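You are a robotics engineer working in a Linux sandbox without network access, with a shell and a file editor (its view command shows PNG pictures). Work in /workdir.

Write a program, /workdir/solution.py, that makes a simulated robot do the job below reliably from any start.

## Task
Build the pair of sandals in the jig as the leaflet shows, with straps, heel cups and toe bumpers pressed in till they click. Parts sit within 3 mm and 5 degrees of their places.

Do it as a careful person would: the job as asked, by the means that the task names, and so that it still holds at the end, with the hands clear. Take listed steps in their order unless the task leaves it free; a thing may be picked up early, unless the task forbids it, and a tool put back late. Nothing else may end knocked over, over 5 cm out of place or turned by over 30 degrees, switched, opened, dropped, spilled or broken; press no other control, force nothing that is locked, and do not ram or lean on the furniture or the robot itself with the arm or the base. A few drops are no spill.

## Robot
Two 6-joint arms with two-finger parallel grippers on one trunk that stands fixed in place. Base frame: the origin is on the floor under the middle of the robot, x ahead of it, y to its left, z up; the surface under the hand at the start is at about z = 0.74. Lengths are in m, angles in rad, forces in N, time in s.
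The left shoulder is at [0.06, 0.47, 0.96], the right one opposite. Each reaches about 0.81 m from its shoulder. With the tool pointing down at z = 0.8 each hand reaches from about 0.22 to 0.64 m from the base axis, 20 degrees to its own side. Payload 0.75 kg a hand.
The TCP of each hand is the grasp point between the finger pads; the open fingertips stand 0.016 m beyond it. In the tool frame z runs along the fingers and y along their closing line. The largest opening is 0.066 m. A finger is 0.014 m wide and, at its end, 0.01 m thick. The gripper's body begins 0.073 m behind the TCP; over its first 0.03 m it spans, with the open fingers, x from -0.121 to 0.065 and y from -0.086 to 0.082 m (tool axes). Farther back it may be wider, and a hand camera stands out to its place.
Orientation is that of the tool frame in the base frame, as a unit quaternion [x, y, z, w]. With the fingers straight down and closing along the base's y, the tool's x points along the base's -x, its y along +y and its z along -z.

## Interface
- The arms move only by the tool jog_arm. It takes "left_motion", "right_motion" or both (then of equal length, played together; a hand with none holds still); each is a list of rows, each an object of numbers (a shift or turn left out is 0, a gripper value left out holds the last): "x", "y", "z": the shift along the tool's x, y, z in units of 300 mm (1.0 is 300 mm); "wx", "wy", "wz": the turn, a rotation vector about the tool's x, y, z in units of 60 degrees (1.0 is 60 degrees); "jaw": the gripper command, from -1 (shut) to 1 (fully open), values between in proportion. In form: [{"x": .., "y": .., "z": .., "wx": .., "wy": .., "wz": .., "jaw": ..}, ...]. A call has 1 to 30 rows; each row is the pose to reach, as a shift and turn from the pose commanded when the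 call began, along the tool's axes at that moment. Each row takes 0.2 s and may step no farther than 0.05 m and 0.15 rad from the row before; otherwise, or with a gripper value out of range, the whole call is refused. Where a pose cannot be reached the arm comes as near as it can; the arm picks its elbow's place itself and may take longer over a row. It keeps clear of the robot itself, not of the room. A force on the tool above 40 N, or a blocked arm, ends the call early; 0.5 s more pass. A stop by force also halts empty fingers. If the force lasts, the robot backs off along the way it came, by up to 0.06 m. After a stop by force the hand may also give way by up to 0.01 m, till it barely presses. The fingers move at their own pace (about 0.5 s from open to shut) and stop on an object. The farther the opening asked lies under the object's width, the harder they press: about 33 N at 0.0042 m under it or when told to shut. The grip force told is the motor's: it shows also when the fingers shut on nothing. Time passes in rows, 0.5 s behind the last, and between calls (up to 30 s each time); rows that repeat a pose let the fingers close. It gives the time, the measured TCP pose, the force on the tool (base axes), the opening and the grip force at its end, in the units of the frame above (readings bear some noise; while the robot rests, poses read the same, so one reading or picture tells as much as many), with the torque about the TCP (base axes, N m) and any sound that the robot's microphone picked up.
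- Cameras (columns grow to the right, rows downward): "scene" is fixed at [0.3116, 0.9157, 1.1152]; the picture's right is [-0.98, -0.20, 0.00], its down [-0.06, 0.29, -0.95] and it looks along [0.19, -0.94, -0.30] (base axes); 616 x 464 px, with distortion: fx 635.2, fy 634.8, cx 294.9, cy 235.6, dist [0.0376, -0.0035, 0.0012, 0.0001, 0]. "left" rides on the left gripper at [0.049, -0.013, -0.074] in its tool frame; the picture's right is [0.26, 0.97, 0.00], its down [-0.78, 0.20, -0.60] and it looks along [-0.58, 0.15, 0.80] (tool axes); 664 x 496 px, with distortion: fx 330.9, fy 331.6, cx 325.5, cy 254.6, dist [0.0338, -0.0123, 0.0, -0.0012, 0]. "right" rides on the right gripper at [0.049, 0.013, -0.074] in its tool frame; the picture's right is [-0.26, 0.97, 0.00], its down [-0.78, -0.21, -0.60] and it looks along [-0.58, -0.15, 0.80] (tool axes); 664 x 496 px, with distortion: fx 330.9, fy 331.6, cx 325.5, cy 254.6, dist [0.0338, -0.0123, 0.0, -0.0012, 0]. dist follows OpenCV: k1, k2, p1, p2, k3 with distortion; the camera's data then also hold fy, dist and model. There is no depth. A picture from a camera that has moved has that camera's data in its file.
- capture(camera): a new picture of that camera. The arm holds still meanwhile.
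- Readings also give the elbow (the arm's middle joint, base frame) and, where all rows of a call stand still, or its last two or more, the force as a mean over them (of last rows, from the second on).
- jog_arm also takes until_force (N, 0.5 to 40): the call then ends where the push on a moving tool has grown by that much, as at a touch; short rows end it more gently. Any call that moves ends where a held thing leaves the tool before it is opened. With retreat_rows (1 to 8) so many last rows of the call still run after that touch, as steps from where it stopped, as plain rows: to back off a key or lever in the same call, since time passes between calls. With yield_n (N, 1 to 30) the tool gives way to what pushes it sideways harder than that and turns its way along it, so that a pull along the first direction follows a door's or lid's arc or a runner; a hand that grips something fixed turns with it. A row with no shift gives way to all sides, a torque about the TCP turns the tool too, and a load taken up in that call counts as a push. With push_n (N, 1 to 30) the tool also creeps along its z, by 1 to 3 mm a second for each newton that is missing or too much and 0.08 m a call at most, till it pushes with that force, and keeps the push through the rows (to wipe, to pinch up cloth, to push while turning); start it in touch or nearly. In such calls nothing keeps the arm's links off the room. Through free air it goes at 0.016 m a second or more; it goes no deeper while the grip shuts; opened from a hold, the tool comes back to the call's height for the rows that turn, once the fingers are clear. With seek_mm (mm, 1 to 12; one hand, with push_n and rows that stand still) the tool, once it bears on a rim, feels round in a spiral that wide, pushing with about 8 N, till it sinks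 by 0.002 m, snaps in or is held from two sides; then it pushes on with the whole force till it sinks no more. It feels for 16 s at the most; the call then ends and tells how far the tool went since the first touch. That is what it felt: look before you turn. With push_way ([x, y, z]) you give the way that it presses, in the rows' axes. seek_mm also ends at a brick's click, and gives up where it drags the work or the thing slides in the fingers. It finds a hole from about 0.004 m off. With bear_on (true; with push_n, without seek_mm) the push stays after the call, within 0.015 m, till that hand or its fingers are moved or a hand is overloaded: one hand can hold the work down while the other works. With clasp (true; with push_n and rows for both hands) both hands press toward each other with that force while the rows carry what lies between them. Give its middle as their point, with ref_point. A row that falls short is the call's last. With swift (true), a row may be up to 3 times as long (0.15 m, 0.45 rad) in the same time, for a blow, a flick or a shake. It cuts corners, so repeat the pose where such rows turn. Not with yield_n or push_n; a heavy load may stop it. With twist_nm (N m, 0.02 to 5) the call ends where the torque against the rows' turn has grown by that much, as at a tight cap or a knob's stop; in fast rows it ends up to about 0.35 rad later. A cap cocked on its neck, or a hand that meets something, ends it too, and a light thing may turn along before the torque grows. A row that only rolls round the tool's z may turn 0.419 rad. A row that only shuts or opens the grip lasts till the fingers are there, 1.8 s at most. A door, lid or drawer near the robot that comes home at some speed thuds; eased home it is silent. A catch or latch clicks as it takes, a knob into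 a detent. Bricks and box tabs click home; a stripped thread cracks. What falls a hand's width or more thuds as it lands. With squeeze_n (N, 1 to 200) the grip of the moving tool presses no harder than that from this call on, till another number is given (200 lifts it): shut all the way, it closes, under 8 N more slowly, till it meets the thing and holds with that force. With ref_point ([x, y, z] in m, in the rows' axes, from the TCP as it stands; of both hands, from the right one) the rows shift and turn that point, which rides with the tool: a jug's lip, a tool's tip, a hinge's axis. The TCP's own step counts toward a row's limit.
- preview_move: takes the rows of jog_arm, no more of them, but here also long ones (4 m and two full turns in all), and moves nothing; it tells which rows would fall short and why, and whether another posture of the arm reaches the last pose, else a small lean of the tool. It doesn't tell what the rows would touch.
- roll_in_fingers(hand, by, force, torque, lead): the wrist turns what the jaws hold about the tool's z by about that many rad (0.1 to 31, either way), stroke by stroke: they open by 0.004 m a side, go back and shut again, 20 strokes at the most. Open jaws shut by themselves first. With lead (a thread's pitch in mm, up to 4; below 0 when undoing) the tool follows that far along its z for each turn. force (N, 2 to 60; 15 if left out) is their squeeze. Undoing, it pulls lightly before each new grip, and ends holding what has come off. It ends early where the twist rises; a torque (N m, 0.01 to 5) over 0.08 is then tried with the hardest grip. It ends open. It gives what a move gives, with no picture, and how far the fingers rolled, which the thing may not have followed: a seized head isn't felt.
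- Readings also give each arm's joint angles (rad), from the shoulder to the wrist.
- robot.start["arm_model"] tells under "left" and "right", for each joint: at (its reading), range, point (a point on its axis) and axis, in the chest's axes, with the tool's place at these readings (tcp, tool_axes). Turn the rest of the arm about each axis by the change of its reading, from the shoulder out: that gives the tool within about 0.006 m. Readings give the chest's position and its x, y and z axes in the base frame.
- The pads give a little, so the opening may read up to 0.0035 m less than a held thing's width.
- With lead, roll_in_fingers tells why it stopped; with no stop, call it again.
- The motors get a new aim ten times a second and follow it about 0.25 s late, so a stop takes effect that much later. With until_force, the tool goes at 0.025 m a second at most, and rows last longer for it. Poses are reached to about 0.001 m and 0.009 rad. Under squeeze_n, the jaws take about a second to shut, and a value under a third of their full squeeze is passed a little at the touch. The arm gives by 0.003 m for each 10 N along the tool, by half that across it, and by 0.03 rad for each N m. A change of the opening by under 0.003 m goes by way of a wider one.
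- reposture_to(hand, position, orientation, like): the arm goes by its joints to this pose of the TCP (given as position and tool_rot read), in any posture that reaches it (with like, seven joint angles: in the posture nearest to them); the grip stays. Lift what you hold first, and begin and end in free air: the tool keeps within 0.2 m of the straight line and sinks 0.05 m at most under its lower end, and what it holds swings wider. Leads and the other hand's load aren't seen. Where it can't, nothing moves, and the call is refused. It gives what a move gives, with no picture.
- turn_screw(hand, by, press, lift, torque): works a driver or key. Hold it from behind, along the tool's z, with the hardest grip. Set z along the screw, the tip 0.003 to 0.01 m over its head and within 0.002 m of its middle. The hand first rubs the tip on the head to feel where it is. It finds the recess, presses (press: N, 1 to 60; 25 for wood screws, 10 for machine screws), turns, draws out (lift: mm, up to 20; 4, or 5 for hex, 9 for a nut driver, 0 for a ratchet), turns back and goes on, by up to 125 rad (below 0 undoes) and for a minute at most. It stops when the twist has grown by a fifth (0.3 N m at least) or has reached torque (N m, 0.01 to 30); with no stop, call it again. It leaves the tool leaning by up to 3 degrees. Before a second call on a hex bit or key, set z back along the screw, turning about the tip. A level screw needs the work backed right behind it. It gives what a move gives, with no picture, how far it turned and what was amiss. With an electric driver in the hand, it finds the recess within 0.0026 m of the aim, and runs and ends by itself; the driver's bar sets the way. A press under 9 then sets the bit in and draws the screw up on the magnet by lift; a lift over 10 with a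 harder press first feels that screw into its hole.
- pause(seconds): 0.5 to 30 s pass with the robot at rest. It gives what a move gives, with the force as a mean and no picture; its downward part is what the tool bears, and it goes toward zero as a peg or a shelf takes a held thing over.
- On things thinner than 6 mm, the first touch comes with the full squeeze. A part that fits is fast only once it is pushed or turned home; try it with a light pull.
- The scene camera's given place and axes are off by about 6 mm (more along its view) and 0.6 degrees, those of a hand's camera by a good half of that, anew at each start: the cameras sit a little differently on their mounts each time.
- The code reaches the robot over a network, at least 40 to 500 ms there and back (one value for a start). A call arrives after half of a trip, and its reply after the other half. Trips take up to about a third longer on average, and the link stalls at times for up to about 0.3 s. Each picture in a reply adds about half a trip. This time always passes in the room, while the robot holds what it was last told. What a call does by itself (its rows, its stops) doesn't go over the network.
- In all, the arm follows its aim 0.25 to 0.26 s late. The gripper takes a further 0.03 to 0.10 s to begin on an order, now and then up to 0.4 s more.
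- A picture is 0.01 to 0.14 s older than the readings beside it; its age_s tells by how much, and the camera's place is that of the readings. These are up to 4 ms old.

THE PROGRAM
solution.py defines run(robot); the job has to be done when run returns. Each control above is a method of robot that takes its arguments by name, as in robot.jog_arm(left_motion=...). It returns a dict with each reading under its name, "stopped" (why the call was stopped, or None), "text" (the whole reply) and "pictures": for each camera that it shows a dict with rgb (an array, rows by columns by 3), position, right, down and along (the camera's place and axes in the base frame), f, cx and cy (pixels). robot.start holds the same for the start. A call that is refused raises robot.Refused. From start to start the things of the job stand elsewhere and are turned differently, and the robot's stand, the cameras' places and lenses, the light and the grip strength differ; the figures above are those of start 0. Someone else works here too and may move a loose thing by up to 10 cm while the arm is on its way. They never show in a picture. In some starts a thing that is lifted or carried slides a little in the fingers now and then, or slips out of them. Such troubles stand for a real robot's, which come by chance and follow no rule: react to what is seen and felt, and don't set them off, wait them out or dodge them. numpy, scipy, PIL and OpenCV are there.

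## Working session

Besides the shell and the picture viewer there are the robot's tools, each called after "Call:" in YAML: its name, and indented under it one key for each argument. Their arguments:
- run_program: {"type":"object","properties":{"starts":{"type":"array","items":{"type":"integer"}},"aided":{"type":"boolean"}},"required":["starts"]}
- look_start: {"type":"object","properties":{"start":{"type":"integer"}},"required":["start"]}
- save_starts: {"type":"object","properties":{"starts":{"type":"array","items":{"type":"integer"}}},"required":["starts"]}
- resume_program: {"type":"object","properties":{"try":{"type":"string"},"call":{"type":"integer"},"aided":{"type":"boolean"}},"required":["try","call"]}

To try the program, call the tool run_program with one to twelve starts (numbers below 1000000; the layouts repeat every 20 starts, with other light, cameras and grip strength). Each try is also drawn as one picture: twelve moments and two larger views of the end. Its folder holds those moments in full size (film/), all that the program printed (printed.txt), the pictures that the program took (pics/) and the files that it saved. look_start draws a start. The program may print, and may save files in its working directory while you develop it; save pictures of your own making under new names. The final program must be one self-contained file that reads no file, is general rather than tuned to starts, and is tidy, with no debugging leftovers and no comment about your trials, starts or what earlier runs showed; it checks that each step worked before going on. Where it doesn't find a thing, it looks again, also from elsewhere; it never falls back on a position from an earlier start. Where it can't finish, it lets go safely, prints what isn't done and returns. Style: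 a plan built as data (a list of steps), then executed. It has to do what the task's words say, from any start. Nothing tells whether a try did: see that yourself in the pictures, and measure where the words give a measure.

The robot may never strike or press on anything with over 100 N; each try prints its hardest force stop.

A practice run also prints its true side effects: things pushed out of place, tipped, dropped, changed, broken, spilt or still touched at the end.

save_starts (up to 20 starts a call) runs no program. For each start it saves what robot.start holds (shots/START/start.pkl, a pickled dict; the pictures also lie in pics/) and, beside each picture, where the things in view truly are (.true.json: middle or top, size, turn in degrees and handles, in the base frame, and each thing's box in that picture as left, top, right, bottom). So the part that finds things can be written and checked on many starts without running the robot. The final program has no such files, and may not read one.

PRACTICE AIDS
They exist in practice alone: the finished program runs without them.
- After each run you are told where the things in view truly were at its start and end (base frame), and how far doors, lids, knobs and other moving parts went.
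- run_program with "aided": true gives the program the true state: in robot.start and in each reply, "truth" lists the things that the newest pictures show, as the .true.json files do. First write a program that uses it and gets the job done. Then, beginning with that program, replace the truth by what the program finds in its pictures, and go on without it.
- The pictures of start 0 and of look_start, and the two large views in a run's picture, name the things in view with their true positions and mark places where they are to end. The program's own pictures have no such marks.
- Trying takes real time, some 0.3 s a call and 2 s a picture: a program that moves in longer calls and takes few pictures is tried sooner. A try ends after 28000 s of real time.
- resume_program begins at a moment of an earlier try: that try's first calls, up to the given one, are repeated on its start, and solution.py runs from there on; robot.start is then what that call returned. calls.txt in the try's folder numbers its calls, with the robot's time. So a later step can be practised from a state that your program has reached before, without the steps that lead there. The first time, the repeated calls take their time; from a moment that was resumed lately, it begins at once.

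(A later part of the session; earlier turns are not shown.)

```bash
cd /workdir && ls && ls tmp && ls runs | tail -20 && wc -l src/*.py && cmp solution.py tmp/final_036.py; echo $?
```

```text
build.py
dev.py
explore_lib.py
kin.py
mk.py
mkexp.py
params.json
params.py
pics
runs
shots
solution.py
src
start0
tmp
_S.py
a1.py
a2.py
an1.py
an2.py
an3.py
an4.py
an5.py
an6.py
ba1.pkl
ba1.py
cal1.py
cal2.py
cmd.pkl
cmd.py
cyc.py
d1.py
d77.py
d78.py
d78b.py
d78c.py
d78d.py
e1.py
e34.py
e35.py
e37.py
ed.py
end.py
ends.png
ends.py
events.py
exp1.py
exp2.py
exp3.py
exp4.py
exp5.py
exp6.py
exp_shank.py
final_030.py
final_031.py
final_036.py
final_untidy.py
fing.py
fit.pkl
fit.py
full_024.py
geo.py
h1.py
h2.py
inj_pivot.py
l1.py
lagdata.py
ld.py
lk.py
m1.png
m2.png
montage.py
mounts.pkl
o1.txt
o2.txt
off.py
pick.py
pics.py
q1.py
q2.py
q3.py
q4.py
rec.py
replay.py
replay2.py
s1.py
satv.py
shanks.png
shanks.py
shk.py
shk2.py
slips.py
src_028
src_029
src_031
src_033
src_v1
strip.py
sum.py
t1.py
t10.py
t11.py
t12.py
t13.py
t14.py
t15.py
t2.py
t20.py
t21.py
t22.py
t23.py
t24.py
t25.py
t26.py
t27.py
t28.py
t29.py
t3.py
t30.py
t31.py
t32.py
t33.py
t4.py
t5.py
t6.py
t7.py
t8.py
t9.py
x1.py
x2.py
036_start124
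036_start125
036_start126
036_start127
036_start128
036_start129
036_start130
036_start131
036_start132
036_start133
036_start134
036_start135
037_start115
037_start120
037_start127
037_start131
037_start134
037_start65
037_start66
037_start70
   84 src/a_head.py
  137 src/b_shapes.py
  145 src/c_models.py
  189 src/d_picture.py
  294 src/e_arm.py
  331 src/f_world.py
  224 src/g_plan.py
  522 src/h_job.py
 1926 total
solution.py tmp/final_036.py differ: byte 1, line 1
1
```

```bash
cd /workdir && cat src/h_job.py
```

```text
# ---------------------------------------------------------------- the job

Step = namedtuple("Step", "action arguments")
PLAN = [Step("calibrate", [1]), Step("calibrate", [-1]), Step("find_jig", []),
        Step("survey", [1]), Step("survey", [-1]),
        Step("fit", ["outsole", 1]), Step("fit", ["outsole", -1]),
        Step("fit", ["shank", -1]), Step("fit", ["shank", 1]),
        Step("fit", ["heel cushion", 1]), Step("fit", ["ball cushion", 1]),
        Step("fit", ["heel cushion", -1]), Step("fit", ["ball cushion", -1]),
        Step("check", [INSERTS, 1]), Step("check", [INSERTS, -1]),
        Step("fit", ["footbed", -1]), Step("fit", ["footbed", 1]),
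        Step("fit", ["heel cup", -1]), Step("fit", ["heel cup", 1]),
        Step("fit", ["toe bumper", -1]), Step("fit", ["toe bumper", 1]),
        Step("fit", ["toe strap", 1]), Step("fit", ["middle strap", 1]), Step("fit", ["instep strap", 1]),
        Step("fit", ["toe strap", -1]), Step("fit", ["middle strap", -1]), Step("fit", ["instep strap", -1]),
        Step("check", [SOCKETS, -1]), Step("check", [SOCKETS, 1])]
ATTEMPTS = 6

# How deep (mm) a part sinks into its place, how deep it has to be to count as started, and how high its worst corner
# may stand for it to count as in there.
ENTRY = {"outsole": 7, "footbed": 13, **dict.fromkeys(INSERTS, 7), **dict.fromkeys(SOCKETS, PEG)}
STARTED = 2.7
PROUD = {"outsole": 2, "footbed": 2, **dict.fromkeys(INSERTS, 4), **dict.fromkeys(SOCKETS, PEG - 5)}
PRESS_ROUNDS = (9, 15, 9)
ASIDES = ((0, 0), (0, 0), (-0.9, 0), (0, 0.9), (0, -0.9), (0.9, 0))
LOOKOUTS = ((0.33, 0.17), (0.36, 0.36), (0.42, 0.36), (0.30, 0.30), (0.42, 0.22))
TIP = np.array([7.0, 0, 16]) * MM
CLEAR_OF_RACK = np.array([-0.045, 0, 0.025])


class Builder:
    def __init__(self, robot):
        self.world = World(robot)
        self.hands, self.parts, self.link = self.world.hands, self.world.parts, self.world.link
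        self.part, self.setbacks = None, Counter()

    # ------------------------------------------------------------ moving about

    def travel(self, hand, target):
        """Goes up, over everything on the way, and down to the target or as near above it as is safe."""
        relief, points = Relief(self.world), hand_points(hand.opening)
        if hand.load is not None:
            points = np.vstack([points, apply(hand.load.pose, hand.load.points[::3])])
        way, roundabout = hand.way_to(target)
        rooms = [min(relief.room(apply(at, points), 15), apply(at, points)[:, 2].min() - TABLE - 0.018) for at in way]
        height = max(at[2, 3] - room for at, room in zip(way, rooms)) + 0.012
        rise = [way[0]] * int(way[0][2, 3] < height - 0.004)
        for stop in rise + way[8:17:8] * int(roundabout) + [target]:
            hand.move(shifted(stop, UP * max(0, height - stop[2, 3])))

    def park(self, hand, height=0.92):
        hand.opening = OPEN
        self.travel(hand, pose([0.38, self.world.midline + hand.side * 0.3, height], attitude(0, 10 * DEG)))

    def make_way_for(self, hand):
        other = self.hands[-hand.side]
        if other.side * (other.tool[1, 3] - self.world.midline) < 0.25 or other.tool[2, 3] < 0.88:
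            self.park(other)

    def peer(self, spot, distance, heading=0, tilt=10):
        """Brings the nearer hand's camera before a spot, and returns that hand."""
        hand = self.hands[1 if spot[1] > self.world.midline else -1]
        self.make_way_for(hand)
        hand.opening = OPEN
        self.travel(hand, aim(hand, spot, UP * distance, heading, tilt, 0.02))
        return hand

    # ------------------------------------------------------------ looking round

    def lookouts(self, hand):
        """Takes the hand to one place after another from which it overlooks its half of the bench."""
        for x, y in LOOKOUTS:
            target = pose([x, self.world.midline + hand.side * y, 1.0], attitude(0, 0))
            if hand.looked_from is None:
                with suppress(Trouble):
                    hand.start_from(target)
            if norm(difference(hand.command, target)) > 0.001:
                hand.move(target)
            yield

    def calibrate(self, side):
        hand = self.hands[side]
        if not any(calibrate_mount(hand, self.world.snap(hand)) for _ in self.lookouts(hand)):
            raise Trouble(f"the {hand.name} camera does not show the fingers")

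    def find_jig(self):
        """Finds the jig, and behind it the rack with its parts."""
        world = self.world
        for hand in self.hands.values():
            for _ in self.lookouts(hand):
                picture = world.snap(hand)
                if world.search(picture, hand, world.jig, (0.24, 0.66, -0.4, 0.3)):
                    behind = world.jig.pose @ pose([0.18, 0, 0])
                    world.put(world.rack, None, behind, spread([15, 15, 0.05], [0.02, 0.02, 2]))
                    for kind, side in itertools.product(SOCKETS, (1, -1)):
                        world.put(self.parts[kind, side], world.rack, rack_place(kind, side), SEATED)
                    if world.track(picture, hand, world.rack):
                        return
                world.lose(world.rack)
                for part in self.parts.values():
                    world.put(part, None, None, NOTHING)
        raise Trouble("the jig and the rack are not to be seen")

    def survey(self, side):
        """Finds the loose parts of one sandal. Any that stay unseen are sought when their turn comes."""
        world, hand = self.world, self.hands[side]
        loose = [self.parts[kind, side] for kind in COLOURS if kind not in SOCKETS]
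        area = (0.26, 0.62, *sorted(self.world.midline + side * np.array([0.11, 0.57])))
        for number, _ in enumerate(self.lookouts(hand)):
            picture = world.look(hand, distance=0.6)
            missing = [part for part in loose if part.pose is None and not world.search(picture, hand, part, area)]
            if number and not missing:
                break
        for part in loose:
            if part.pose is not None:
                part.pose = nearest_alike(part, part.pose, world.jig.pose)
        world.note("survey", hand.name, number, [(p.kind, round(p.quality, 2)) for p in loose if p.pose is not None])

    def locate(self, part):
        """Seeks a part that has strayed: round its last place first, then all over the bench."""
        world, seat_site = self.world, self.seat_site(part)
        hints = [self.place_of(seat_site)] + ([] if part.last_place is None else [part.last_place])
        before, last = hints[-1], apply(hints[-1], part.middle)[:2]
        if part.kind in SOCKETS:
            hints.append(world.place(world.rack) @ rack_place(part.kind, part.side))
        spots = [last + step for step in ((0, 0), (-0.07, 0.07), (-0.07, -0.07), (0.06, 0))]
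        grid = itertools.product((0.33, 0.55), self.world.midline + np.linspace(-0.48, 0.48, 7))
        for x, y in spots + sorted(grid, key=lambda spot: norm(spot - last)):
            hand = self.peer([x, y, TABLE], 0.17)
            picture = world.look(hand, distance=0.35)
            area = (max(x - 0.2, 0.2), min(x + 0.2, 0.74), y - 0.2, y + 0.2)
            if world.search(picture, hand, part, area, hints) and self.examine(part, hints):
                break
            world.put(part, None, None, NOTHING)
        else:
            raise Trouble(f"the {part} is nowhere to be seen")
        part.askew = True
        part.pose = nearest_alike(part, part.pose, before)
        if self.is_in(part):
            world.hand_over(part, seat_site.base, SEATED * 4)
        elif part.kind not in SOCKETS and part.pose[2, 2] > np.cos(5 * DEG) and \
                np.ptp(np.r_[apply(part.pose, part.rims[-1][0])[:, 2], TABLE]) < 0.003:
            part.askew = False
            world.level(part, TABLE)
        world.note("located", str(part), part.askew, np.round(world.place(part)[:3, 3], 4), np.round(rotvec(world.place(part)[:3, :3]) / DEG))

    def examine(self, part, hints):
        """Looks at a part from close by and from several sides, until two views agree. Tells whether they did."""
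        world, agreeing, failures = self.world, 0, 0
        for heading, tilt in ((-35, 24), (35, 24), (0, 0), (-60, 10), (60, 10)):
            place = world.place(part)
            x, y, z = apply(place, part.middle)
            hand = self.peer([x, y, z], 0.05 + 0.4 * part.radius, heading, tilt)
            picture, area = world.look(hand, part, [CROOKED]), (x - 0.07, x + 0.07, y - 0.07, y + 0.07)
            world.note("examine", str(part), round(part.quality, 2), np.round(difference(world.place(part), place) / UNITS, 1))
            if part.quality > 0.6:
                agreeing += 1
            elif world.search(picture, hand, part, area, [world.place(part), *hints]):
                agreeing = 1
            else:
                failures += 1
                world.put(part, None, place, FALLEN)
            if 2 in (agreeing, failures):
                break
        return agreeing == 2 and apply(world.place(part), part.points)[:, 2].min() > TABLE - 0.006

    # ------------------------------------------------------------ where a part is, against where it is to go

    def seat_site(self, part):
        base = self.parts["footbed" if part.kind in SOCKETS else "outsole", part.side]
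        return Site(self.world.jig if part.kind == "outsole" else base, seat(part.kind, part.side), ENTRY[part.kind], 0)

    def place_of(self, site):
        return self.world.place(site.base) @ site.pose

    def offset(self, part, site):
        """The nudge from a site to the part, in the site's axes."""
        offset = inverse(self.place_of(site)) @ self.world.place(part)
        return difference(nearest_alike(part, offset, np.eye(4)), np.eye(4))

    def miss(self, part, site, aside=(0, 0)):
        """How far (mm) a part is off a site at its worst corner: sideways, and upward."""
        delta, (length, width) = self.offset(part, site), abs(part.box[:, :2]).max(0)
        twist = abs(delta[5]) * max(length, width) * (part.kind != "heel cushion")
        self.world.last_miss = np.round(delta / UNITS, 1)  # note
        return norm(delta[:2] / MM - aside) + twist / MM, (delta[2] + abs(delta[3:5]) @ [width, length]) / MM

    def is_in(self, part):
        if part.pose is None or self.seat_site(part).base.pose is None or isinstance(part.parent, Hand):
            return False
        sideways, upward = self.miss(part, self.seat_site(part))
        return sideways < 4.5 and -7 < upward < PROUD[part.kind]

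    # ------------------------------------------------------------ picking

    def sight(self, part, move):
        """Hovers over a part with open fingers. Tells whether it lies where the move takes it to lie."""
        world, hand = self.world, move.hand
        expected = world.place(part)
        tool = expected @ move.tool
        hover = shifted(tool, UP * (apply(expected, part.points)[:, 2].max() + 0.03 - tool[2, 3]))
        self.make_way_for(hand)
        hand.opening = opening_for(move.hold)
        self.travel(hand, hover)
        if norm(difference(hand.tool, hover)[:3]) > 0.008:
            hand.move(hover)
        picture = world.look(hand, part, [CROOKED if part.askew else FOUND if part.parent is None else SEATED * 9])
        world.note("seen", round(part.quality, 2), np.round(difference(world.place(part), expected) / UNITS, 1))
        if part not in picture.seen:
            world.lose(part)
            return False
        moved = difference(world.place(part), expected)
        return norm(moved[:3]) < 0.012 and norm(moved[3:]) < 10 * DEG

    def reach(self, hand, target):
        """Lowers the open fingers round a part."""
        if norm(difference(hand.tool, target)[:2]) > 0.003:
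            hand.move(shifted(target, UP * (hand.tool[2, 3] - target[2, 3] - 0.006)))
        heights = []
        for attempt in range(8):
            hand.approach(target)
            heights.append(hand.tool[2, 3] - target[2, 3])
            if attempt > 1 and min(heights[-3:]) > 0.003:
                break
            miss = np.abs(difference(hand.tool, target)[:3] @ target[:3, :3]) / MM
            self.world.note("reach", np.round(difference(hand.tool, target) / UNITS, 1))
            if miss[1] < 3 and norm(miss[::2]) < 1.8 + 0.4 * attempt:
                return
        raise Trouble(f"the {hand.name} hand did not get to the {self.part}")

    def square_up(self, part, move):
        """Shut fingers draw a loose part to their middle, and turn one with flat sides to their pads."""
        tool = move.hand.tool
        held, nominal = inverse(tool) @ part.pose, inverse(move.tool)
        if part.kind in INSERTS:
            closing = held[:3, :3] @ move.tool[:3, 1]
            held = nudged(held, np.r_[0, 0, 0, np.cross(closing, [0, 1, 0])])
        part.pose = tool @ shifted(held, [0, -apply(held @ inverse(nominal), PAD)[1], 0])

    def draw(self, hand, height):
        """Pulls the held part straight up in short steps; an arm that falls behind would drag it aside and jam it."""
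        start, part, pull, risen = hand.tool, hand.load, 1.5, 0
        for step in [2] + [5] * 9:
            before = risen
            hand.move(shifted(start, UP * (risen + step * MM)), SLOW, -pull)
            risen = hand.tool[2, 3] - start[2, 3]
            self.world.note("  draw", pull, np.round(difference(hand.tool, start)[:3] / MM, 1), hand.gap, self.link.robot.last[hand.name + "_contact_force"])
            if risen > height:
                return
            pull = min(pull + 1.5, 9) if risen - before < 2 * MM else pull
        hand.move(start, SLOW)
        self.let_go(hand, None)
        raise Trouble(f"the {part} is stuck")

    def pick(self, part, move):
        world, hand, width = self.world, move.hand, move.hold.width * MM
        self.reach(hand, world.place(part) @ move.tool)
        hand.shut(FIRM if move.hold.width == PINCH else LIGHT if part.kind in SOCKETS else FULL)
        world.note("gap", hand.gap, width)
        if not max(width - 0.006, 0.002) < hand.gap < width + (0.012 if move.hold.width == PINCH else 0.004):
            raise Trouble(f"the fingers did not close on the {part}")
        if part.parent is None:
            self.square_up(part, move)
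        world.loosen(part, RELEASED if part.askew else LOOSE * 4 if part.parent is None else SEATED)
        world.look(hand, part, [CROOKED] * part.askew)
        if part.kind in INSERTS and part.parent is None:
            self.square_up(part, move)
        world.hand_over(part, hand, HELD * (25 if part.askew else 4))
        hand.load, hand.load_width, start = part, width, hand.tool
        world.note("held", round(part.quality, 2), np.round(difference(inverse(part.pose), move.tool) / UNITS, 1))
        if part.kind in SOCKETS or part.askew:
            self.draw(hand, (ENTRY[part.kind] + 4) * MM)
        hand.squeeze = FULL
        if abs(start[0, 3] - world.rack.pose[0, 3]) < 0.02 and part.kind in SOCKETS:
            hand.move(shifted(hand.tool, CLEAR_OF_RACK))

    # ------------------------------------------------------------ putting down

    def tool_for(self, part, site, height, aside=(0, 0)):
        place = self.place_of(site)
        return shifted(place, (place[:3, :2] @ aside + UP * height) * MM) @ inverse(part.pose)

    def line_up(self, hand, site, height, aside):
        """Hovers with the part over a site until the camera shows it true. Tells whether it came near enough."""
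        part = hand.load
        for _ in range(4):
            for attempt in range(5):
                hand.approach(self.tool_for(part, site, height, aside))
                if self.miss(part, site, aside)[0] < 0.7 + 0.2 * attempt:
                    break
            self.world.look(hand)
            error = self.miss(part, site, aside)[0]
            self.world.note("hover", attempt, self.world.last_miss, round(part.quality, 2))
            if error < 1.2:
                break
        return error < 2.5

    def sink(self, hand, site, height, push, aside=(0, 0)):
        """Lowers the part to a height (mm) over a site, with a push (N). Gives the height that it came to."""
        hand.move(self.tool_for(hand.load, site, height, aside), SLOW, push)
        self.world.note("sink", height, push, self.miss(hand.load, site) and self.world.last_miss, self.link.clicks)
        return self.miss(hand.load, site)[1]

    def start_in(self, hand, site, aside):
        """Lowers the part lightly into the mouth of its holes or its pocket. Tells whether it went in."""
        drag = 0
        for push in (1.5, 2, 2):
            if self.sink(hand, site, site.entry - 4.5, push, np.add(aside, drag)) < site.entry - STARTED:
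                return True
            drag = np.clip(aside - self.offset(hand.load, site)[:2] / MM, -1.5, 1.5)
        self.world.look(hand)
        return self.miss(hand.load, site)[1] < site.entry - STARTED

    def push_down(self, hand, site, clicking):
        """Pushes the started part down. Tells whether it has stayed in."""
        clicks = self.link.clicks
        for push in (5, 9) if clicking else (4, 8):
            height = self.sink(hand, site, 0, push)
            if height < 1.2 and not clicking or self.link.clicks > clicks:
                return True
        return height < site.entry - STARTED + 0.5

    def enter(self, hand, site, clicking):
        """Gets the part into its holes or its pocket, lifting it again wherever it meets a rim."""
        part = hand.load
        for aside in ASIDES:
            if self.line_up(hand, site, site.entry + (5 if part.radius > 0.05 else 4), aside):
                if self.start_in(hand, site, aside) and self.push_down(hand, site, clicking):
                    return
                self.world.note("blocked", self.world.last_miss)
            elif not hand.reaches(self.tool_for(part, site, site.entry)):
                raise Trouble(f"the arm does not reach the {site.base} with the {part} as it sits in the fingers")
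        raise Trouble(f"the {part} does not go into the {site.base}")

    def put(self, hand, site):
        world, part = self.world, hand.load
        on_sole = site.base not in (None, world.rack, world.jig)
        clicking, covering = on_sole and part.kind in SOCKETS, part.kind == "footbed"
        self.travel(hand, self.tool_for(part, site, site.entry + 10))
        if on_sole:
            world.loosen(site.base, spread([0.3, 0.3, 0], [0, 0, 0.15]))
        world.look(hand)
        if on_sole and not covering and site.base.quality < 0.25:
            world.lose(site.base)
            raise Trouble(f"the {site.base} is no longer in its place")
        if site.base is None:
            hand.approach(self.tool_for(part, site, 6))
            self.sink(hand, site, -1, 2)
        else:
            self.enter(hand, site, clicking)
        self.let_go(hand, site.base, 3 * clicking)
        picture = world.look(hand, part, [CROOKED])
        world.note("placed", str(part), self.miss(part, site) and world.last_miss, round(part.quality, 2), self.link.clicks)
        if part not in picture.seen or not self.is_in(part):
            world.lose(part)

    def let_go(self, hand, base, push=0):
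        world, part = self.world, hand.load
        top = apply(world.place(part), part.points)[:, 2].max()
        world.hand_over(part, base, RELEASED)
        hand.load, part.askew = None, True
        hand.release(hand.load_width + FINGER_PLAY, max(top + 0.028 - hand.tool[2, 3], 0.02), push)

    # ------------------------------------------------------------ pressing home

    def press(self, part, enough):
        """Presses on a pegged part with the shut fingertips until it clicks, or is down and has borne enough (N)."""
        world, hand = self.world, self.hands[part.side]
        spot = np.array([WALLS[part.kind][0][-1][0] * MM if part.kind in WALLS else 0, 0, part.box[1, 2]])
        home = apply(self.place_of(self.seat_site(part)), spot)
        axes = aim(hand, home, TIP, 0, 10, 0.06)[:3, :3]

        def tool(place, height):
            return pose(apply(place, spot) + UP * height, axes) @ pose(-TIP)

        self.make_way_for(hand)
        hand.opening = 0
        self.travel(hand, tool(world.place(part), 0.02))
        world.look(hand)
        for attempt in range(6):
            hand.approach(tool(world.place(part), 0.007))
            miss = difference(hand.tool, tool(world.place(part), 0))
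            world.note("press", str(part), round(part.quality, 2), np.round(miss[:3] / MM, 1))
            if norm(miss[:2]) < (1.3 + 0.2 * attempt) * MM:
                break
        clicks, down = self.link.clicks, tool(self.place_of(self.seat_site(part)), 0)
        for push in (5, 9, 15, 22):
            hand.move(down, SLOW, push)
            world.note("  pushed", push, np.round(difference(hand.tool, down)[:3] / MM, 1), self.link.clicks)
            if self.link.clicks > clicks or push >= enough and hand.tool[2, 3] < down[2, 3] + 0.002:
                break
        hand.release(0, 0.025)

    def click_in(self, part):
        """Presses this part, then the others, until as many clicks have been heard as parts are fitted."""
        world, link = self.world, self.link
        fitted = [other for other in self.parts.values() if other.kind in SOCKETS and self.is_in(other)]
        fitted.sort(key=lambda other: norm(difference(world.place(other), world.place(part))[:3]))
        for enough, other in itertools.product(PRESS_ROUNDS, fitted):
            for _ in range(3):
                if link.clicks >= len(fitted):
                    link.clicks = len(fitted)
                    return True
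                pops = link.pops
                self.press(other, enough)
                if link.pops == pops:
                    break
        world.lose(part)
        self.locate(part)
        home = self.is_in(part) and self.miss(part, self.seat_site(part))[1] < 3
        link.clicks = len(fitted) - (not home)
        if home:
            print(f"The {part} looks home, but its click was not heard.")
        return home

    # ------------------------------------------------------------ the steps

    def fit(self, kind, side):
        """Brings a part to its place from wherever it is, until it is seen, and where it clicks heard, to be in."""
        world = self.world
        part = self.parts[kind, side]
        site = self.seat_site(part)
        if site.base.pose is None:
            self.fit(site.base.kind, side)
        self.part = part
        for _ in range(8):
            if part.pose is None:
                self.locate(part)
            if self.is_in(part) and (kind not in SOCKETS or self.click_in(part)):
                if kind in SOCKETS:
                    world.put(part, site.base, shifted(site.pose, UP * MM), SEATED)
                else:
                    world.level(part, site.pose[2, 3])
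                self.part, part.askew = None, False
                return
            move = plan_move(world, part, site, self.setbacks)
            part.pose = part.pose @ move.symmetry
            grasp = part, move.hand, move.hold
            if self.sight(part, move):
                self.setbacks[grasp] += 1
                self.pick(part, move)
                self.put(move.hand, move.site)
                self.setbacks[grasp] -= 1
            elif part.askew:
                self.setbacks[grasp] += 1
        raise Trouble(f"the {part} will not go into its place")

    def check(self, kinds, side):
        """Looks over a layer of one sandal, and fits anew what is not in its place."""
        world = self.world
        hand = self.peer(apply(world.jig.pose @ seat("outsole", side), UP * 0.02), 0.09)
        seen = world.look(hand).seen
        for kind in kinds:
            part = self.parts[kind, side]
            if part not in seen and part.pose is not None:
                hand = self.peer(apply(world.place(part), part.middle), 0.06)
                seen |= world.look(hand, part, [RELEASED]).seen
            world.note("check", str(part), part in seen, round(part.quality, 2))
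            if part not in seen:
                world.lose(part)
            self.fit(kind, side)

    def handiest_site(self, hand, bases):
        """The free site at which the held part is put down most easily, on the bench also leaning."""
        part, relief = hand.load, Relief(self.world)
        leans = np.outer(np.arange(-60, 61, 20) * DEG, part.pose[1, :3])
        sites = [site for site in rest_sites(self.world, relief, part, leans) if site.base in bases]
        tools = np.reshape([self.tool_for(part, site, 2) for site in sites], (-1, 4, 4))
        costs = tool_costs(hand, relief, tools, hand.load_width + FINGER_PLAY, 0.03) + [site.cost for site in sites]
        if not np.any(costs < COST_LIMIT):
            raise Trouble(f"there is no room for the {part}")
        self.world.note("aside", str(part), len(sites), round(float(costs.min())), str(sites[np.argmin(costs)].base), np.round(rotvec(sites[np.argmin(costs)].pose[:3, :3]) / DEG))
        return sites[np.argmin(costs)]

    def set_aside(self, hand):
        """Puts the held part back in the rack or on the bench or, failing that, lowers it where it is."""
        world, part = self.world, hand.load
        for bases in ([world.rack, None], [None]):
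            if hand.holding:
                with suppress(Trouble):
                    self.put(hand, self.handiest_site(hand, bases))
        if hand.holding:
            with suppress(Trouble):
                drop = max(Relief(world).room(apply(world.place(part), part.points)), 0)
                hand.move(shifted(hand.tool, -UP * drop), SLOW, 1.5)

    def recover(self):
        """Frees the hands after a trouble. The part that was being worked on is then to be sought anew."""
        for hand in self.hands.values():
            if hand.holding:
                self.set_aside(hand)
        if self.part is not None:
            self.world.lose(self.part)
        for hand in self.hands.values():
            hand.load, hand.squeeze = None, FULL
            if hand.tool[2, 3] < 0.88 or 0.002 < hand.gap and hand.opening == 0:
                with suppress(Trouble):
                    hand.release(hand.gap + FINGER_PLAY if hand.gap > 0.002 else 0, 0.04)

    def do(self, step):
        """Carries out a step, starting it anew after each trouble. Tells whether it worked."""
        for _ in range(ATTEMPTS):
            try:
                getattr(self, step.action)(*step.arguments)
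                return True
            except (Trouble, ValueError, cv2.error) as trouble:
                print(f"Trouble: {trouble}.")
                self.recover()
        return False


def run(robot):
    builder = Builder(robot)
    finished = all(builder.do(step) for step in PLAN)
    for hand in builder.hands.values():
        with suppress(Trouble):
            builder.park(hand, 1.02)
    if finished:
        print("Both sandals are built.")
    else:
        missing = [str(part) for part in builder.parts.values() if not builder.is_in(part)]
        print("Not done:", ", ".join(missing) or "the last check of the sandals")
```

```bash
cd /workdir && cp solution.py tmp/sol_037_exp.py && cp tmp/final_036.py solution.py && cat tmp/exp_shank.py && cat src/f_world.py
```

```text
del PLAN[9:]
_enter, _let_go, _mis = Builder.enter, Builder.let_go, {}
_VIEWS = [(0, 10), (0, -10), (40, 24), (80, 30), (-40, 24), (-80, 30)]


def _enter2(self, hand, site, clicking):
    name = str(hand.load)
    if hand.load.kind == "shank" and name not in _mis:
        _mis[name] = aside = [(-3.5, 0), (-3.5, 0), (3.5, 0), (-2, 3), (-2, -3), (0, 2.8), (0, -2.8)][_rng.integers(7)]
        print("   !! INJECT aside", name, aside)
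        self.line_up(hand, site, site.entry + 4, aside)
        self.sink(hand, site, 5, 1.5, aside)
        return
    _enter(self, hand, site, clicking)


_put = Builder.put


def _put2(self, hand, site):
    part = hand.load
    _put(self, hand, site)
    if part.kind == "shank" and site.base is not None:
        print("   !! VIEWS", part, "accepted", part.pose is not None)
        self.world.lose(part)
        for heading, tilt in _VIEWS:
            h = self.peer(apply(self.place_of(site), part.middle), 0.06, heading, tilt)
            self.world.look(h)
            self.world.note("view", str(part), heading, tilt)


Builder.enter, Builder.put = _enter2, _put2
_run3 = run


def run(robot):
    _mis.clear()
    _run3(robot)
# ---------------------------------------------------------------- what is known of the bench

Fit = namedtuple("Fit", "view information pull quality count extra merit", defaults=[None, None])


def spread(shift, turn):
    """A covariance from standard deviations in mm and degrees."""
    return np.diag(np.r_[np.array(shift) * MM, np.array(turn) * DEG] ** 2)


def lever(arm):
    """Takes a nudge about one point to the same nudge about a point that lies at arm from it."""
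    out = np.eye(6)
    out[:3, 3:] = -np.cross(np.eye(3), arm)
    return out


NOTHING = np.zeros((6, 6))
FIT_ERROR = spread([0.12, 0.12, 0.25], [0.12, 0.12, 0.08])
FOUND = spread([8, 8, 0.05], [0.02, 0.02, 8])
LOOSE = spread([1, 1, 0], [0, 0, 1])
RELEASED = spread([2, 2, 3], [2, 2, 2])
HELD = spread([0.15, 0.05, 0.15], [0.15, 0.4, 0.15])
SLID = spread([3.5, 0.4, 3.5], [1.5, 8, 1.5])
SEATED = spread([0.3, 0.3, 0.1], [0.1, 0.1, 0.4])
FALLEN = spread([8, 8, 1], [3, 3, 8])
CROOKED = spread([4, 4, 5], [9, 9, 6])
GOOD = 0.45

# The sides of this part mirror what is round it. Its outline fits less well, and a wrong pose may fit better.
GLOSSY = "shank"


def coarse_search(picture, contour, view, covariance, random):
    """The likeliest placing of a contour among those that the covariance allows, by the colours alone."""
    contour = Contour(*(column[::len(contour.pixel) // 110 + 1] for column in contour))
    arms = contour.point @ view[:3, :3].T
    weight = np.linalg.inv(covariance)
    mean, scatter = np.zeros(6), covariance * 1.7
    for _ in range(7):
        deltas = np.vstack([mean, random.multivariate_normal(mean, scatter, 240, method="eigh")])
        turns = Rotation.from_rotvec(deltas[:, 3:]).as_matrix()
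        pixels = picture.project(arms @ turns.transpose(0, 2, 1) + (view[:3, 3] + deltas[:, :3])[:, None])
        width = np.sqrt(np.mean(np.sum((pixels - pixels[0]) * contour.across, 2) ** 2))
        blur = next(b for b in (2, 4, 8, 14) if width < 3 * b or b == 14)
        scores = picture.agreement(contour, pixels, blur) / len(arms) - 0.002 * np.sum(deltas @ weight * deltas, 1)
        best = deltas[np.argsort(-scores)[:20]]
        mean, scatter = best[:10].mean(0), np.cov(best.T) * 1.2 + scatter * 0.1
        if width < 2.5:
            break
    return nudged(view, mean)


def edge_slopes(picture, contour, view):
    """How far each contour point moves along its normal (px) for a nudge of the view."""
    arms = contour.point @ view[:3, :3].T
    along = np.einsum("ni,nij->nj", contour.across, picture.slopes(arms + view[:3, 3]))
    return np.c_[along, np.cross(arms, along)]


def fit_edges(picture, outline, expected, covariance, view):
    """Draws a view onto the picture's edges. outline(view) gives the contour."""
    weight = np.linalg.inv(covariance)
    for reach in (7, 4, 3):
        contour = outline(view)
        if len(contour.pixel) < 10:
            return None
        offsets, clarity = picture.find_edges(contour, reach)
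        slopes, start, step = edge_slopes(picture, contour, view), difference(view, expected), np.zeros(6)
        for scale in (reach / 2, reach / 3, reach / 4):
            misses = offsets - slopes @ step
            outlying = (1 + (misses / np.hypot(scale, contour.doubt / 2)) ** 2) ** 2
            weights = clarity / (contour.doubt ** 2 + 0.3) / outlying
            information = slopes.T @ (slopes * weights[:, None]) / 3
            pull = slopes.T @ (weights * offsets) / 3 + information @ start
            step = np.linalg.solve(information + weight, pull) - start
        view = nudged(expected, start + step)
    hits = np.minimum(2 * clarity, 1) * np.exp(-0.5 * (offsets - slopes @ step) ** 2 / (0.6 + contour.doubt ** 2))
    return Fit(view, information, pull, float(hits.mean()), float(hits.sum()))


def calibrate_mount(hand, picture):
    """Places the hand's camera by the edges of the open fingers. Tells whether they were seen."""
    def outline(view):
        points, ways = [], []
        for side in (1, -1):
            front, back, outer, inner = finger_points(hand.gap, side)[:4]
            for a, b, shares in ((outer, front, (0.5, 0.97, 14)), (front, back, (0.25, 0.75, 5)),
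                                 (back, inner, (0.04, 0.6, 14))):
                points.append(a + np.linspace(*shares)[:, None] * (b - a))
                ways.append(np.tile((a - b) * side * 0.01, (shares[2], 1)))
        points = np.vstack(points)
        pixels = picture.project(apply(view, points))
        across = unit(picture.project(apply(view, points + np.vstack(ways))) - pixels)[:, ::-1] * [1, -1]
        count = len(points)
        return Contour(points, pixels, across, np.full(count, "black", object), np.zeros(count, bool),
                       np.full(count, 0.3))

    expected, covariance = inverse(MOUNTS[hand.name]), spread([3, 3, 4], [0.25] * 3)
    picture.unmask()
    start = coarse_search(picture, outline(expected), expected, covariance, np.random.default_rng(0))
    fit = fit_edges(picture, outline, expected, covariance, start)
    if fit is None or fit.quality < 0.6:
        return False
    hand.mount = inverse(fit.view)
    return True


class World:
    """A Kalman filter over the arms' trims and the poses of all things, fed by the hands' pictures."""

    def __init__(self, robot):
        self.link = Link(robot)
        self.hands = {1: Hand(self.link, "left"), -1: Hand(self.link, "right")}
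        self.jig, self.rack = Body("jig", 0, jig_prisms()), Body("rack", 0, rack_prisms())
        self.parts = {(kind, side): Body(kind, side, part_prisms(kind, side)) for kind in COLOURS for side in (1, -1)}
        self.bodies = [self.jig, self.rack, *self.parts.values()]
        size = 0
        for thing in (*self.hands.values(), *self.bodies):
            length = len(TRIM_DOUBT) if isinstance(thing, Hand) else 6
            thing.slot, size = slice(size, size + length), size + length
        self.covariance = np.zeros((size, size))
        for hand in self.hands.values():
            self.covariance[hand.slot, hand.slot] = np.diag(TRIM_DOUBT ** 2)
        self.random = np.random.default_rng(0)

    @property
    def midline(self):
        """The y that parts the left hand's half of the bench from the right hand's."""
        return 0.0 if self.jig.pose is None else self.jig.pose[1, 3]

    def place(self, thing):
        """The pose of a body or of a hand's tool in the base frame."""
        if thing is None:
            return np.eye(4)
        return thing.tool if isinstance(thing, Hand) else self.place(thing.parent) @ thing.pose

    def put(self, body, parent, relative, covariance):
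        body.parent, body.pose = parent, relative
        self.covariance[body.slot], self.covariance[:, body.slot] = 0, 0
        self.loosen(body, covariance)

    def hand_over(self, body, parent, covariance):
        self.put(body, parent, inverse(self.place(parent)) @ self.place(body), covariance)

    def lose(self, body):
        if body.pose is not None:
            body.last_place = self.place(body)
        for child in self.known():
            if child.parent is body:
                self.hand_over(child, body.parent, SEATED * 9)
        self.put(body, None, None, NOTHING)

    def level(self, body, height):
        """Takes it as known that a body lies flat at a height in its parent."""
        up = body.pose[:3, 2]
        miss = np.r_[0, 0, body.pose[2, 3] - height, np.cross(UP, up)]
        information = np.linalg.pinv(spread([0, 0, 0.1], [0.05, 0.05, 0]))
        self.update(np.eye(len(self.covariance))[body.slot], information, -information @ miss)

    def loosen(self, body, covariance):
        self.covariance[body.slot, body.slot] += covariance

    def known(self):
        return [body for body in self.bodies if body.pose is not None]

    def slopes(self, hand, body):
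        """How the body's pose in the camera's frame changes with the state."""
        out = np.zeros((6, len(self.covariance)))
        origin, thing = self.place(body)[:3, 3], body
        while isinstance(thing, Body):
            out[:, thing.slot] = lever(origin - self.place(thing)[:3, 3]) @ turned(self.place(thing.parent)[:3, :3])
            thing = thing.parent
        for arm, sign in ((thing, 1), (hand, -1)):
            if arm is not None:
                tool, slopes = arm.true_pose(arm.angles)
                out[:, arm.slot] += sign * lever(origin - tool[:3, 3]) @ slopes
        return turned(hand.camera[:3, :3].T) @ out

    def update(self, slopes, information, pull):
        shared = self.covariance @ slopes.T
        gain = shared @ np.linalg.inv(np.eye(len(pull)) + information @ slopes @ shared)
        change = gain @ pull
        self.covariance -= gain @ information @ shared.T
        self.covariance = (self.covariance + self.covariance.T) / 2
        for hand in self.hands.values():
            hand.trim += change[hand.slot]
        for body in self.known():
            body.pose = nudged(body.pose, change[body.slot])

    def fit(self, picture, hand, body, extras):
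        """Fits a body, if it is in view. An extra covariance of its pose is used only for a clearly better fit."""
        back = inverse(hand.camera)
        views = {other: back @ self.place(other) for other in self.known()}
        expected, slopes = views[body], self.slopes(hand, body)

        def outline(view):
            moved = view @ inverse(expected)
            along = [body] + [other for other in views if body.parent is None or other.parent is body]
            return picture.contour(body, list(views), {**views, **{other: moved @ views[other] for other in along}})

        contour = outline(expected)
        if len(contour.pixel) < 14:
            return None
        moves, own, fits = edge_slopes(picture, contour, expected), slopes[:, body.slot], []
        for level, added in enumerate([NOTHING, *extras]):
            if level > 1 and any(fit.quality > 0.7 for fit in fits):
                break
            covariance = slopes @ self.covariance @ slopes.T + own @ added @ own.T + FIT_ERROR
            scatter = np.sqrt(np.percentile(np.sum(moves @ covariance * moves, 1), 90))
            starts = [fit.view for fit in fits[-1:]] or [expected] * int(scatter < 5)
            if scatter > 2.5:
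                starts.append(coarse_search(picture, contour, expected, covariance, self.random))
            for start in starts:
                fit = fit_edges(picture, outline, expected, covariance, start)
                if fit:
                    fits.append(fit._replace(extra=added, merit=fit.quality - 0.1 * level))
        return max(fits, key=lambda fit: fit.merit, default=None)

    def accept(self, hand, body, fit):
        damping = np.linalg.inv(np.eye(6) + fit.information @ FIT_ERROR)
        self.loosen(body, fit.extra)
        self.update(self.slopes(hand, body), damping @ fit.information, damping @ fit.pull)

    def track(self, picture, hand, body, extras=()):
        """Feeds the filter with a body's place in a picture. Tells whether it was seen."""
        fit = self.fit(picture, hand, body, extras)
        body.quality = fit.quality if fit else 0
        if fit and fit.quality > GOOD - 0.1 * (body.kind == GLOSSY) and fit.count > 12:
            self.accept(hand, body, fit)
            picture.seen.add(body)
        return body in picture.seen

    def snap(self, hand):
        shot = self.link.call("capture", camera=hand.name)["pictures"][hand.name]
        if hand.gains is None:
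            hand.gains = white_balance(shot["rgb"])
        picture = Picture(shot, hand.gains)
        picture.mask_fingers(hand.mount, hand.gap)
        moved = np.ones(6) if hand.looked_from is None else difference(hand.tool, hand.looked_from)
        kept, hand.looked_from = 0.75 * np.exp(-norm(moved * np.repeat([10, 2], 3))), hand.tool
        rows = np.arange(len(self.covariance))[hand.slot][WANDER]
        hand.trim[WANDER] *= kept
        self.covariance[rows] *= kept
        self.covariance[:, rows] *= kept
        self.covariance[rows, rows] += (1 - kept ** 2) * TRIM_DOUBT[WANDER] ** 2
        return picture

    def look(self, hand, subject=None, extras=(), distance=0.2):
        """Takes a picture and fits the things near the tool; the subject may be off by extra covariances."""
        picture = self.snap(hand)
        for body in self.known():
            tip = apply(inverse(self.place(body)), hand.tool[:3, 3])
            if body.parent is None and body.side:
                self.loosen(body, LOOSE)
            near = norm(np.clip(tip, *body.box) - tip) < distance
            if near and body is not subject and not isinstance(body.parent, Hand):
                self.track(picture, hand, body)
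        if subject is not None:
            self.track(picture, hand, subject, extras)
        if hand.load is not None:
            self.loosen(hand.load, HELD)
            if hand.load.kind != GLOSSY or not self.track(picture, hand, hand.load):
                self.track(picture, hand, hand.load, [SLID, CROOKED])
        return picture

    def candidates(self, picture, hand, body, area, face, ground):
        """Poses in an area at which the body, resting on a face, matches the colours best."""
        cell, eye = body.cell, hand.camera[:3, 3]
        solid = body.solid @ face.T
        height = 0.6 * np.ptp(solid[:, 2])
        solid = solid - [*(face @ body.middle)[:2], solid[:, 2].min() + height]
        xs, ys = np.meshgrid(np.arange(*area[:2], cell), np.arange(*area[2:], cell))
        points = np.dstack([xs, ys, ground(np.dstack([xs, ys])) + height])
        seen = apply(inverse(hand.camera), points)
        pixels, like = picture.project(seen), picture.likeness(body.prisms[0].colour)
        usual = min(np.median(like[picture.clear > 0]), 0.7)
        like = sample((like - usual) / (1 - usual) * picture.clear, pixels) * (seen[..., 2] > 0.03)
        twin = self.parts.get((body.kind, -body.side))
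        if twin is not None and twin.pose is not None:
            back = inverse(self.place(twin))
            like[twin.hides(apply(back, eye), apply(back, 2 * points.reshape(-1, 3) - eye)).reshape(xs.shape)] = 0
        sight = points.reshape(-1, 3)[np.argmax(cv2.GaussianBlur(like, (0, 0), body.radius / cell / 2))] - eye
        half, found = int(1.5 * body.radius / cell) + 5, []
        for turn in np.arange(-40, 41, 10) if body is self.jig else np.arange(0, 360, 12):
            spots = solid @ rz(turn * DEG).T
            cells = np.rint((spots - spots[:, 2:] * sight / sight[2])[:, :2] / cell).astype(int) + half
            inside = np.zeros((2 * half + 1,) * 2, np.float32)
            inside[tuple(np.clip(cells, 0, 2 * half).T[::-1])] = 1
            ring = cv2.dilate(inside, np.ones((7, 7))) - inside
            template = inside / inside.sum() - 0.8 * ring / ring.sum()
            scores = cv2.filter2D(like, -1, template, borderType=cv2.BORDER_CONSTANT)
            for _ in range(2):
                at = np.unravel_index(np.argmax(scores), scores.shape)
                found.append((scores[at], *(points[at] - UP * height), turn * DEG))
                scores[np.hypot(xs - xs[at], ys - ys[at]) < 0.03] = 0
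        chosen = []
        for score, *spot, turn in sorted(found, reverse=True):
            new = all(norm(spot - other) > 0.015 or np.cos(turn - angle) < 0.8 for other, angle in chosen)
            if new and score > max(0.15, 0.7 * max(found)[0]):
                chosen.append((np.array(spot), turn))
        return [body.resting(spot, rz(turn) @ face) for spot, turn in chosen[:5]]

    def search(self, picture, hand, body, area, hints=()):
        """Seeks a thing in an area (x from, x to, y from, y to). With hints at its pose, it may have fallen anyhow."""
        self.put(body, None, None, NOTHING)
        ground, doubt = Relief(self).ground, FALLEN if hints else FOUND * (25 if body is self.jig else 1)
        twin, trials = self.parts.get((body.kind, -body.side)), []
        faces = [UPRIGHT] + TOPPLED.get(body.kind, []) * bool(hints)
        guesses = [guess for face in faces for guess in self.candidates(picture, hand, body, area, face, ground)]
        for guess in [*guesses, *hints]:
            self.put(body, None, guess, doubt)
            fit = self.fit(picture, hand, body, [CROOKED] * bool(hints))
            if fit is None or fit.quality < GOOD or fit.count < (100 if body.radius > 0.05 else 14):
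                continue
            if body.kind == "shank" and not picture.shows_lone_black(apply(fit.view, body.points)):
                continue
            middle = apply(hand.camera @ fit.view, body.middle)
            if twin is None or twin.pose is None or norm(apply(self.place(twin), twin.middle) - middle) > 0.012:
                trials.append((fit.count * fit.merit ** 2, fit, guess))
        if not trials:
            self.put(body, None, None, NOTHING)
            return False
        _, fit, guess = max(trials, key=lambda trial: trial[0])
        self.put(body, None, guess, doubt)
        self.accept(hand, body, fit)
        body.quality = fit.quality
        picture.seen.add(body)
        return True
```

```bash
cd /workdir && cat tmp/off.py && cat tmp/rec.py && cat tmp/shk.py && for s in 134 115 65 66 70 120 127 131; do echo "== $s"; grep -E "INJECT|VIEWS|placed|Trouble|located|examine" runs/037_start$s/printed.txt | grep -v outsole | cut -c1-170; done
```

```text
"""offline helper: S module with dev state restore"""
import sys,pickle,re; sys.path[:0]=['/workdir/tmp','/workdir']
import rec,build,numpy as np,cv2
S=build.load(); np.set_printoptions(suppress=True,precision=3,linewidth=200)
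dev=open('/workdir/dev.py').read()
exec(dev[dev.index('_name = lambda'):dev.index('_look, _do')],S.__dict__)
S.World.note=lambda s,*a: print(*[tuple(np.round(np.hstack([np.ravel(v) for v in x[:1]]),0).tolist()) if isinstance(x,S.Hold) else x for x in a])
def looks(run):
    out={}
    with open(f'/workdir/runs/{run}/looks.pkl','rb') as f:
        while True:
            try: d=pickle.load(f); out[d['n']]=d
            except EOFError: return out
_c={}
def at(run,n):
    if run not in _c: _c.clear(); _c[run]=(rec.load(run),looks(run))
    R,L=_c[run]
    class Rb: start=R[0][2]
    B=S.Builder(Rb); n=max(k for k in L if k<=n); things=S._restore(B.world,L[n]['before'])
    hand=things[L[n]['hand']]; shot=rec.shot(R[n][2])
    pic=S.Picture(shot,hand.gains if hand.gains is not None else S.white_balance(shot['rgb'])); pic.mask_fingers(hand.mount,hand.gap)
    return B,things,hand,pic,shot
def draw(B,hand,pic,shot,bodies,label='',crop=None,scale=1):
    W=B.world; im=shot['rgb'][...,::-1].copy(); im=cv2.resize(im,None,fx=2,fy=2,interpolation=cv2.INTER_CUBIC)
    back=S.inverse(hand.camera); views={o:back@W.place(o) for o in W.known()}
    for b in bodies:
        if b.pose is None: continue
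        for x,y in pic.contour(b,list(views),views).pixel: cv2.circle(im,(int(x*2+1),int(y*2+1)),1,(0,255,255),-1)
    if crop: im=im[2*crop[1]:2*crop[3],2*crop[0]:2*crop[2]]
    im=cv2.resize(im,None,fx=scale/2,fy=scale/2,interpolation=cv2.INTER_AREA); cv2.putText(im,label,(4,14),0,.45,(255,255,255),1); return im
def sheet(ims,n,name='m1.png'):
    ims=ims+[ims[0]*0]*(-len(ims)%n); cv2.imwrite(name,np.vstack([np.hstack(ims[i:i+n]) for i in range(0,len(ims),n)]))
def relook(run,n):
    B,T,h,p,shot=at(run,n); L=_c[run][1]; n=max(k for k in L if k<=n); d=L[n]
    class Rb:
        def capture(self,camera): return {'pictures':{camera:shot}}
        Refused=KeyError
    B.world.link.robot=Rb()
    return B,T,h,p,shot,(lambda:B.world.look(h,None if T[d['subject']] is h.load else T[d['subject']],([d['extra']]*int(d['extra'].any()) if isinstance(d['extra'],np.ndarray) else d['extra']),d['distance']))
def state(run,n,L=None):
    L=L or looks(run)
    class Rb: start=pickle.load(open('/workdir/runs/023_start0/rec.pkl','rb'))[2]
    global _B
    if '_B' not in globals(): _B=S.Builder(Rb)
    n=max(k for k in L if k<=n); return _B,S._restore(_B.world,L[n]['before'])
import pickle,cv2,numpy as np
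def load(d,pics=False):
    out=[]
    with open(f'/workdir/runs/{d}/rec.pkl','rb') as f:
        while True:
            try: n,kw,r=pickle.load(f)
            except (EOFError,pickle.UnpicklingError): break
            out.append((n,kw,r))
    return out
def shot(r,c=None):
    c=c or list(r['pictures'])[0]
    p=r['pictures'][c]; return dict(p,rgb=cv2.imdecode(p['rgb'],1))
from off import *
import glob,os,sys
runs=[os.path.basename(os.path.dirname(f)) for p in sys.argv[1:] for f in sorted(glob.glob(f'/workdir/runs/{p}*/looks.pkl'))]
for run in runs:
    L=looks(run); R=rec.load(run); ks=sorted(L); out=[]
    for a,b in zip(ks,ks[1:]):
        d=L[a]; load=d['before']['hands'][d['hand']]['load']
        if not(load and 'shank' in load and d['caller'] in('line_up','put')): continue
        B,T=state(run,b,L); W=B.world; part=T[load]
        if part.pose is None or not isinstance(part.parent,S.Hand): 
            continue
        h=part.parent; held=part.pose
        B,T=state(run,a,L); h=T[d['hand']]
        tr=R[a][2].get('truth')
        if not tr: continue
        sole=T[load.split()[0]+' outsole']
        # state after the look = next state's trims with this look's angles
        ang=h.angles.copy(); B,T=state(run,b,L); h.angles=ang
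        est=S.apply(W.place(part),part.middle)-S.apply(W.place(sole),sole.middle)
        sh=[np.array(t['centre']) for t in tr if t['name']=='shank']; so=[np.array(t['centre']) for t in tr if t['name']==str(sole)]
        if not sh or not so: continue
        m=min(sh,key=lambda v:np.linalg.norm(v-so[0]))
        out.append(f"{a}{load[0]}:{np.round((est-(m-so[0]))*1000,1).tolist()}")
    print(run,' '.join(out))
== 134
== 115
== 65
== 66
== 70
== 120
== 127
== 131
```

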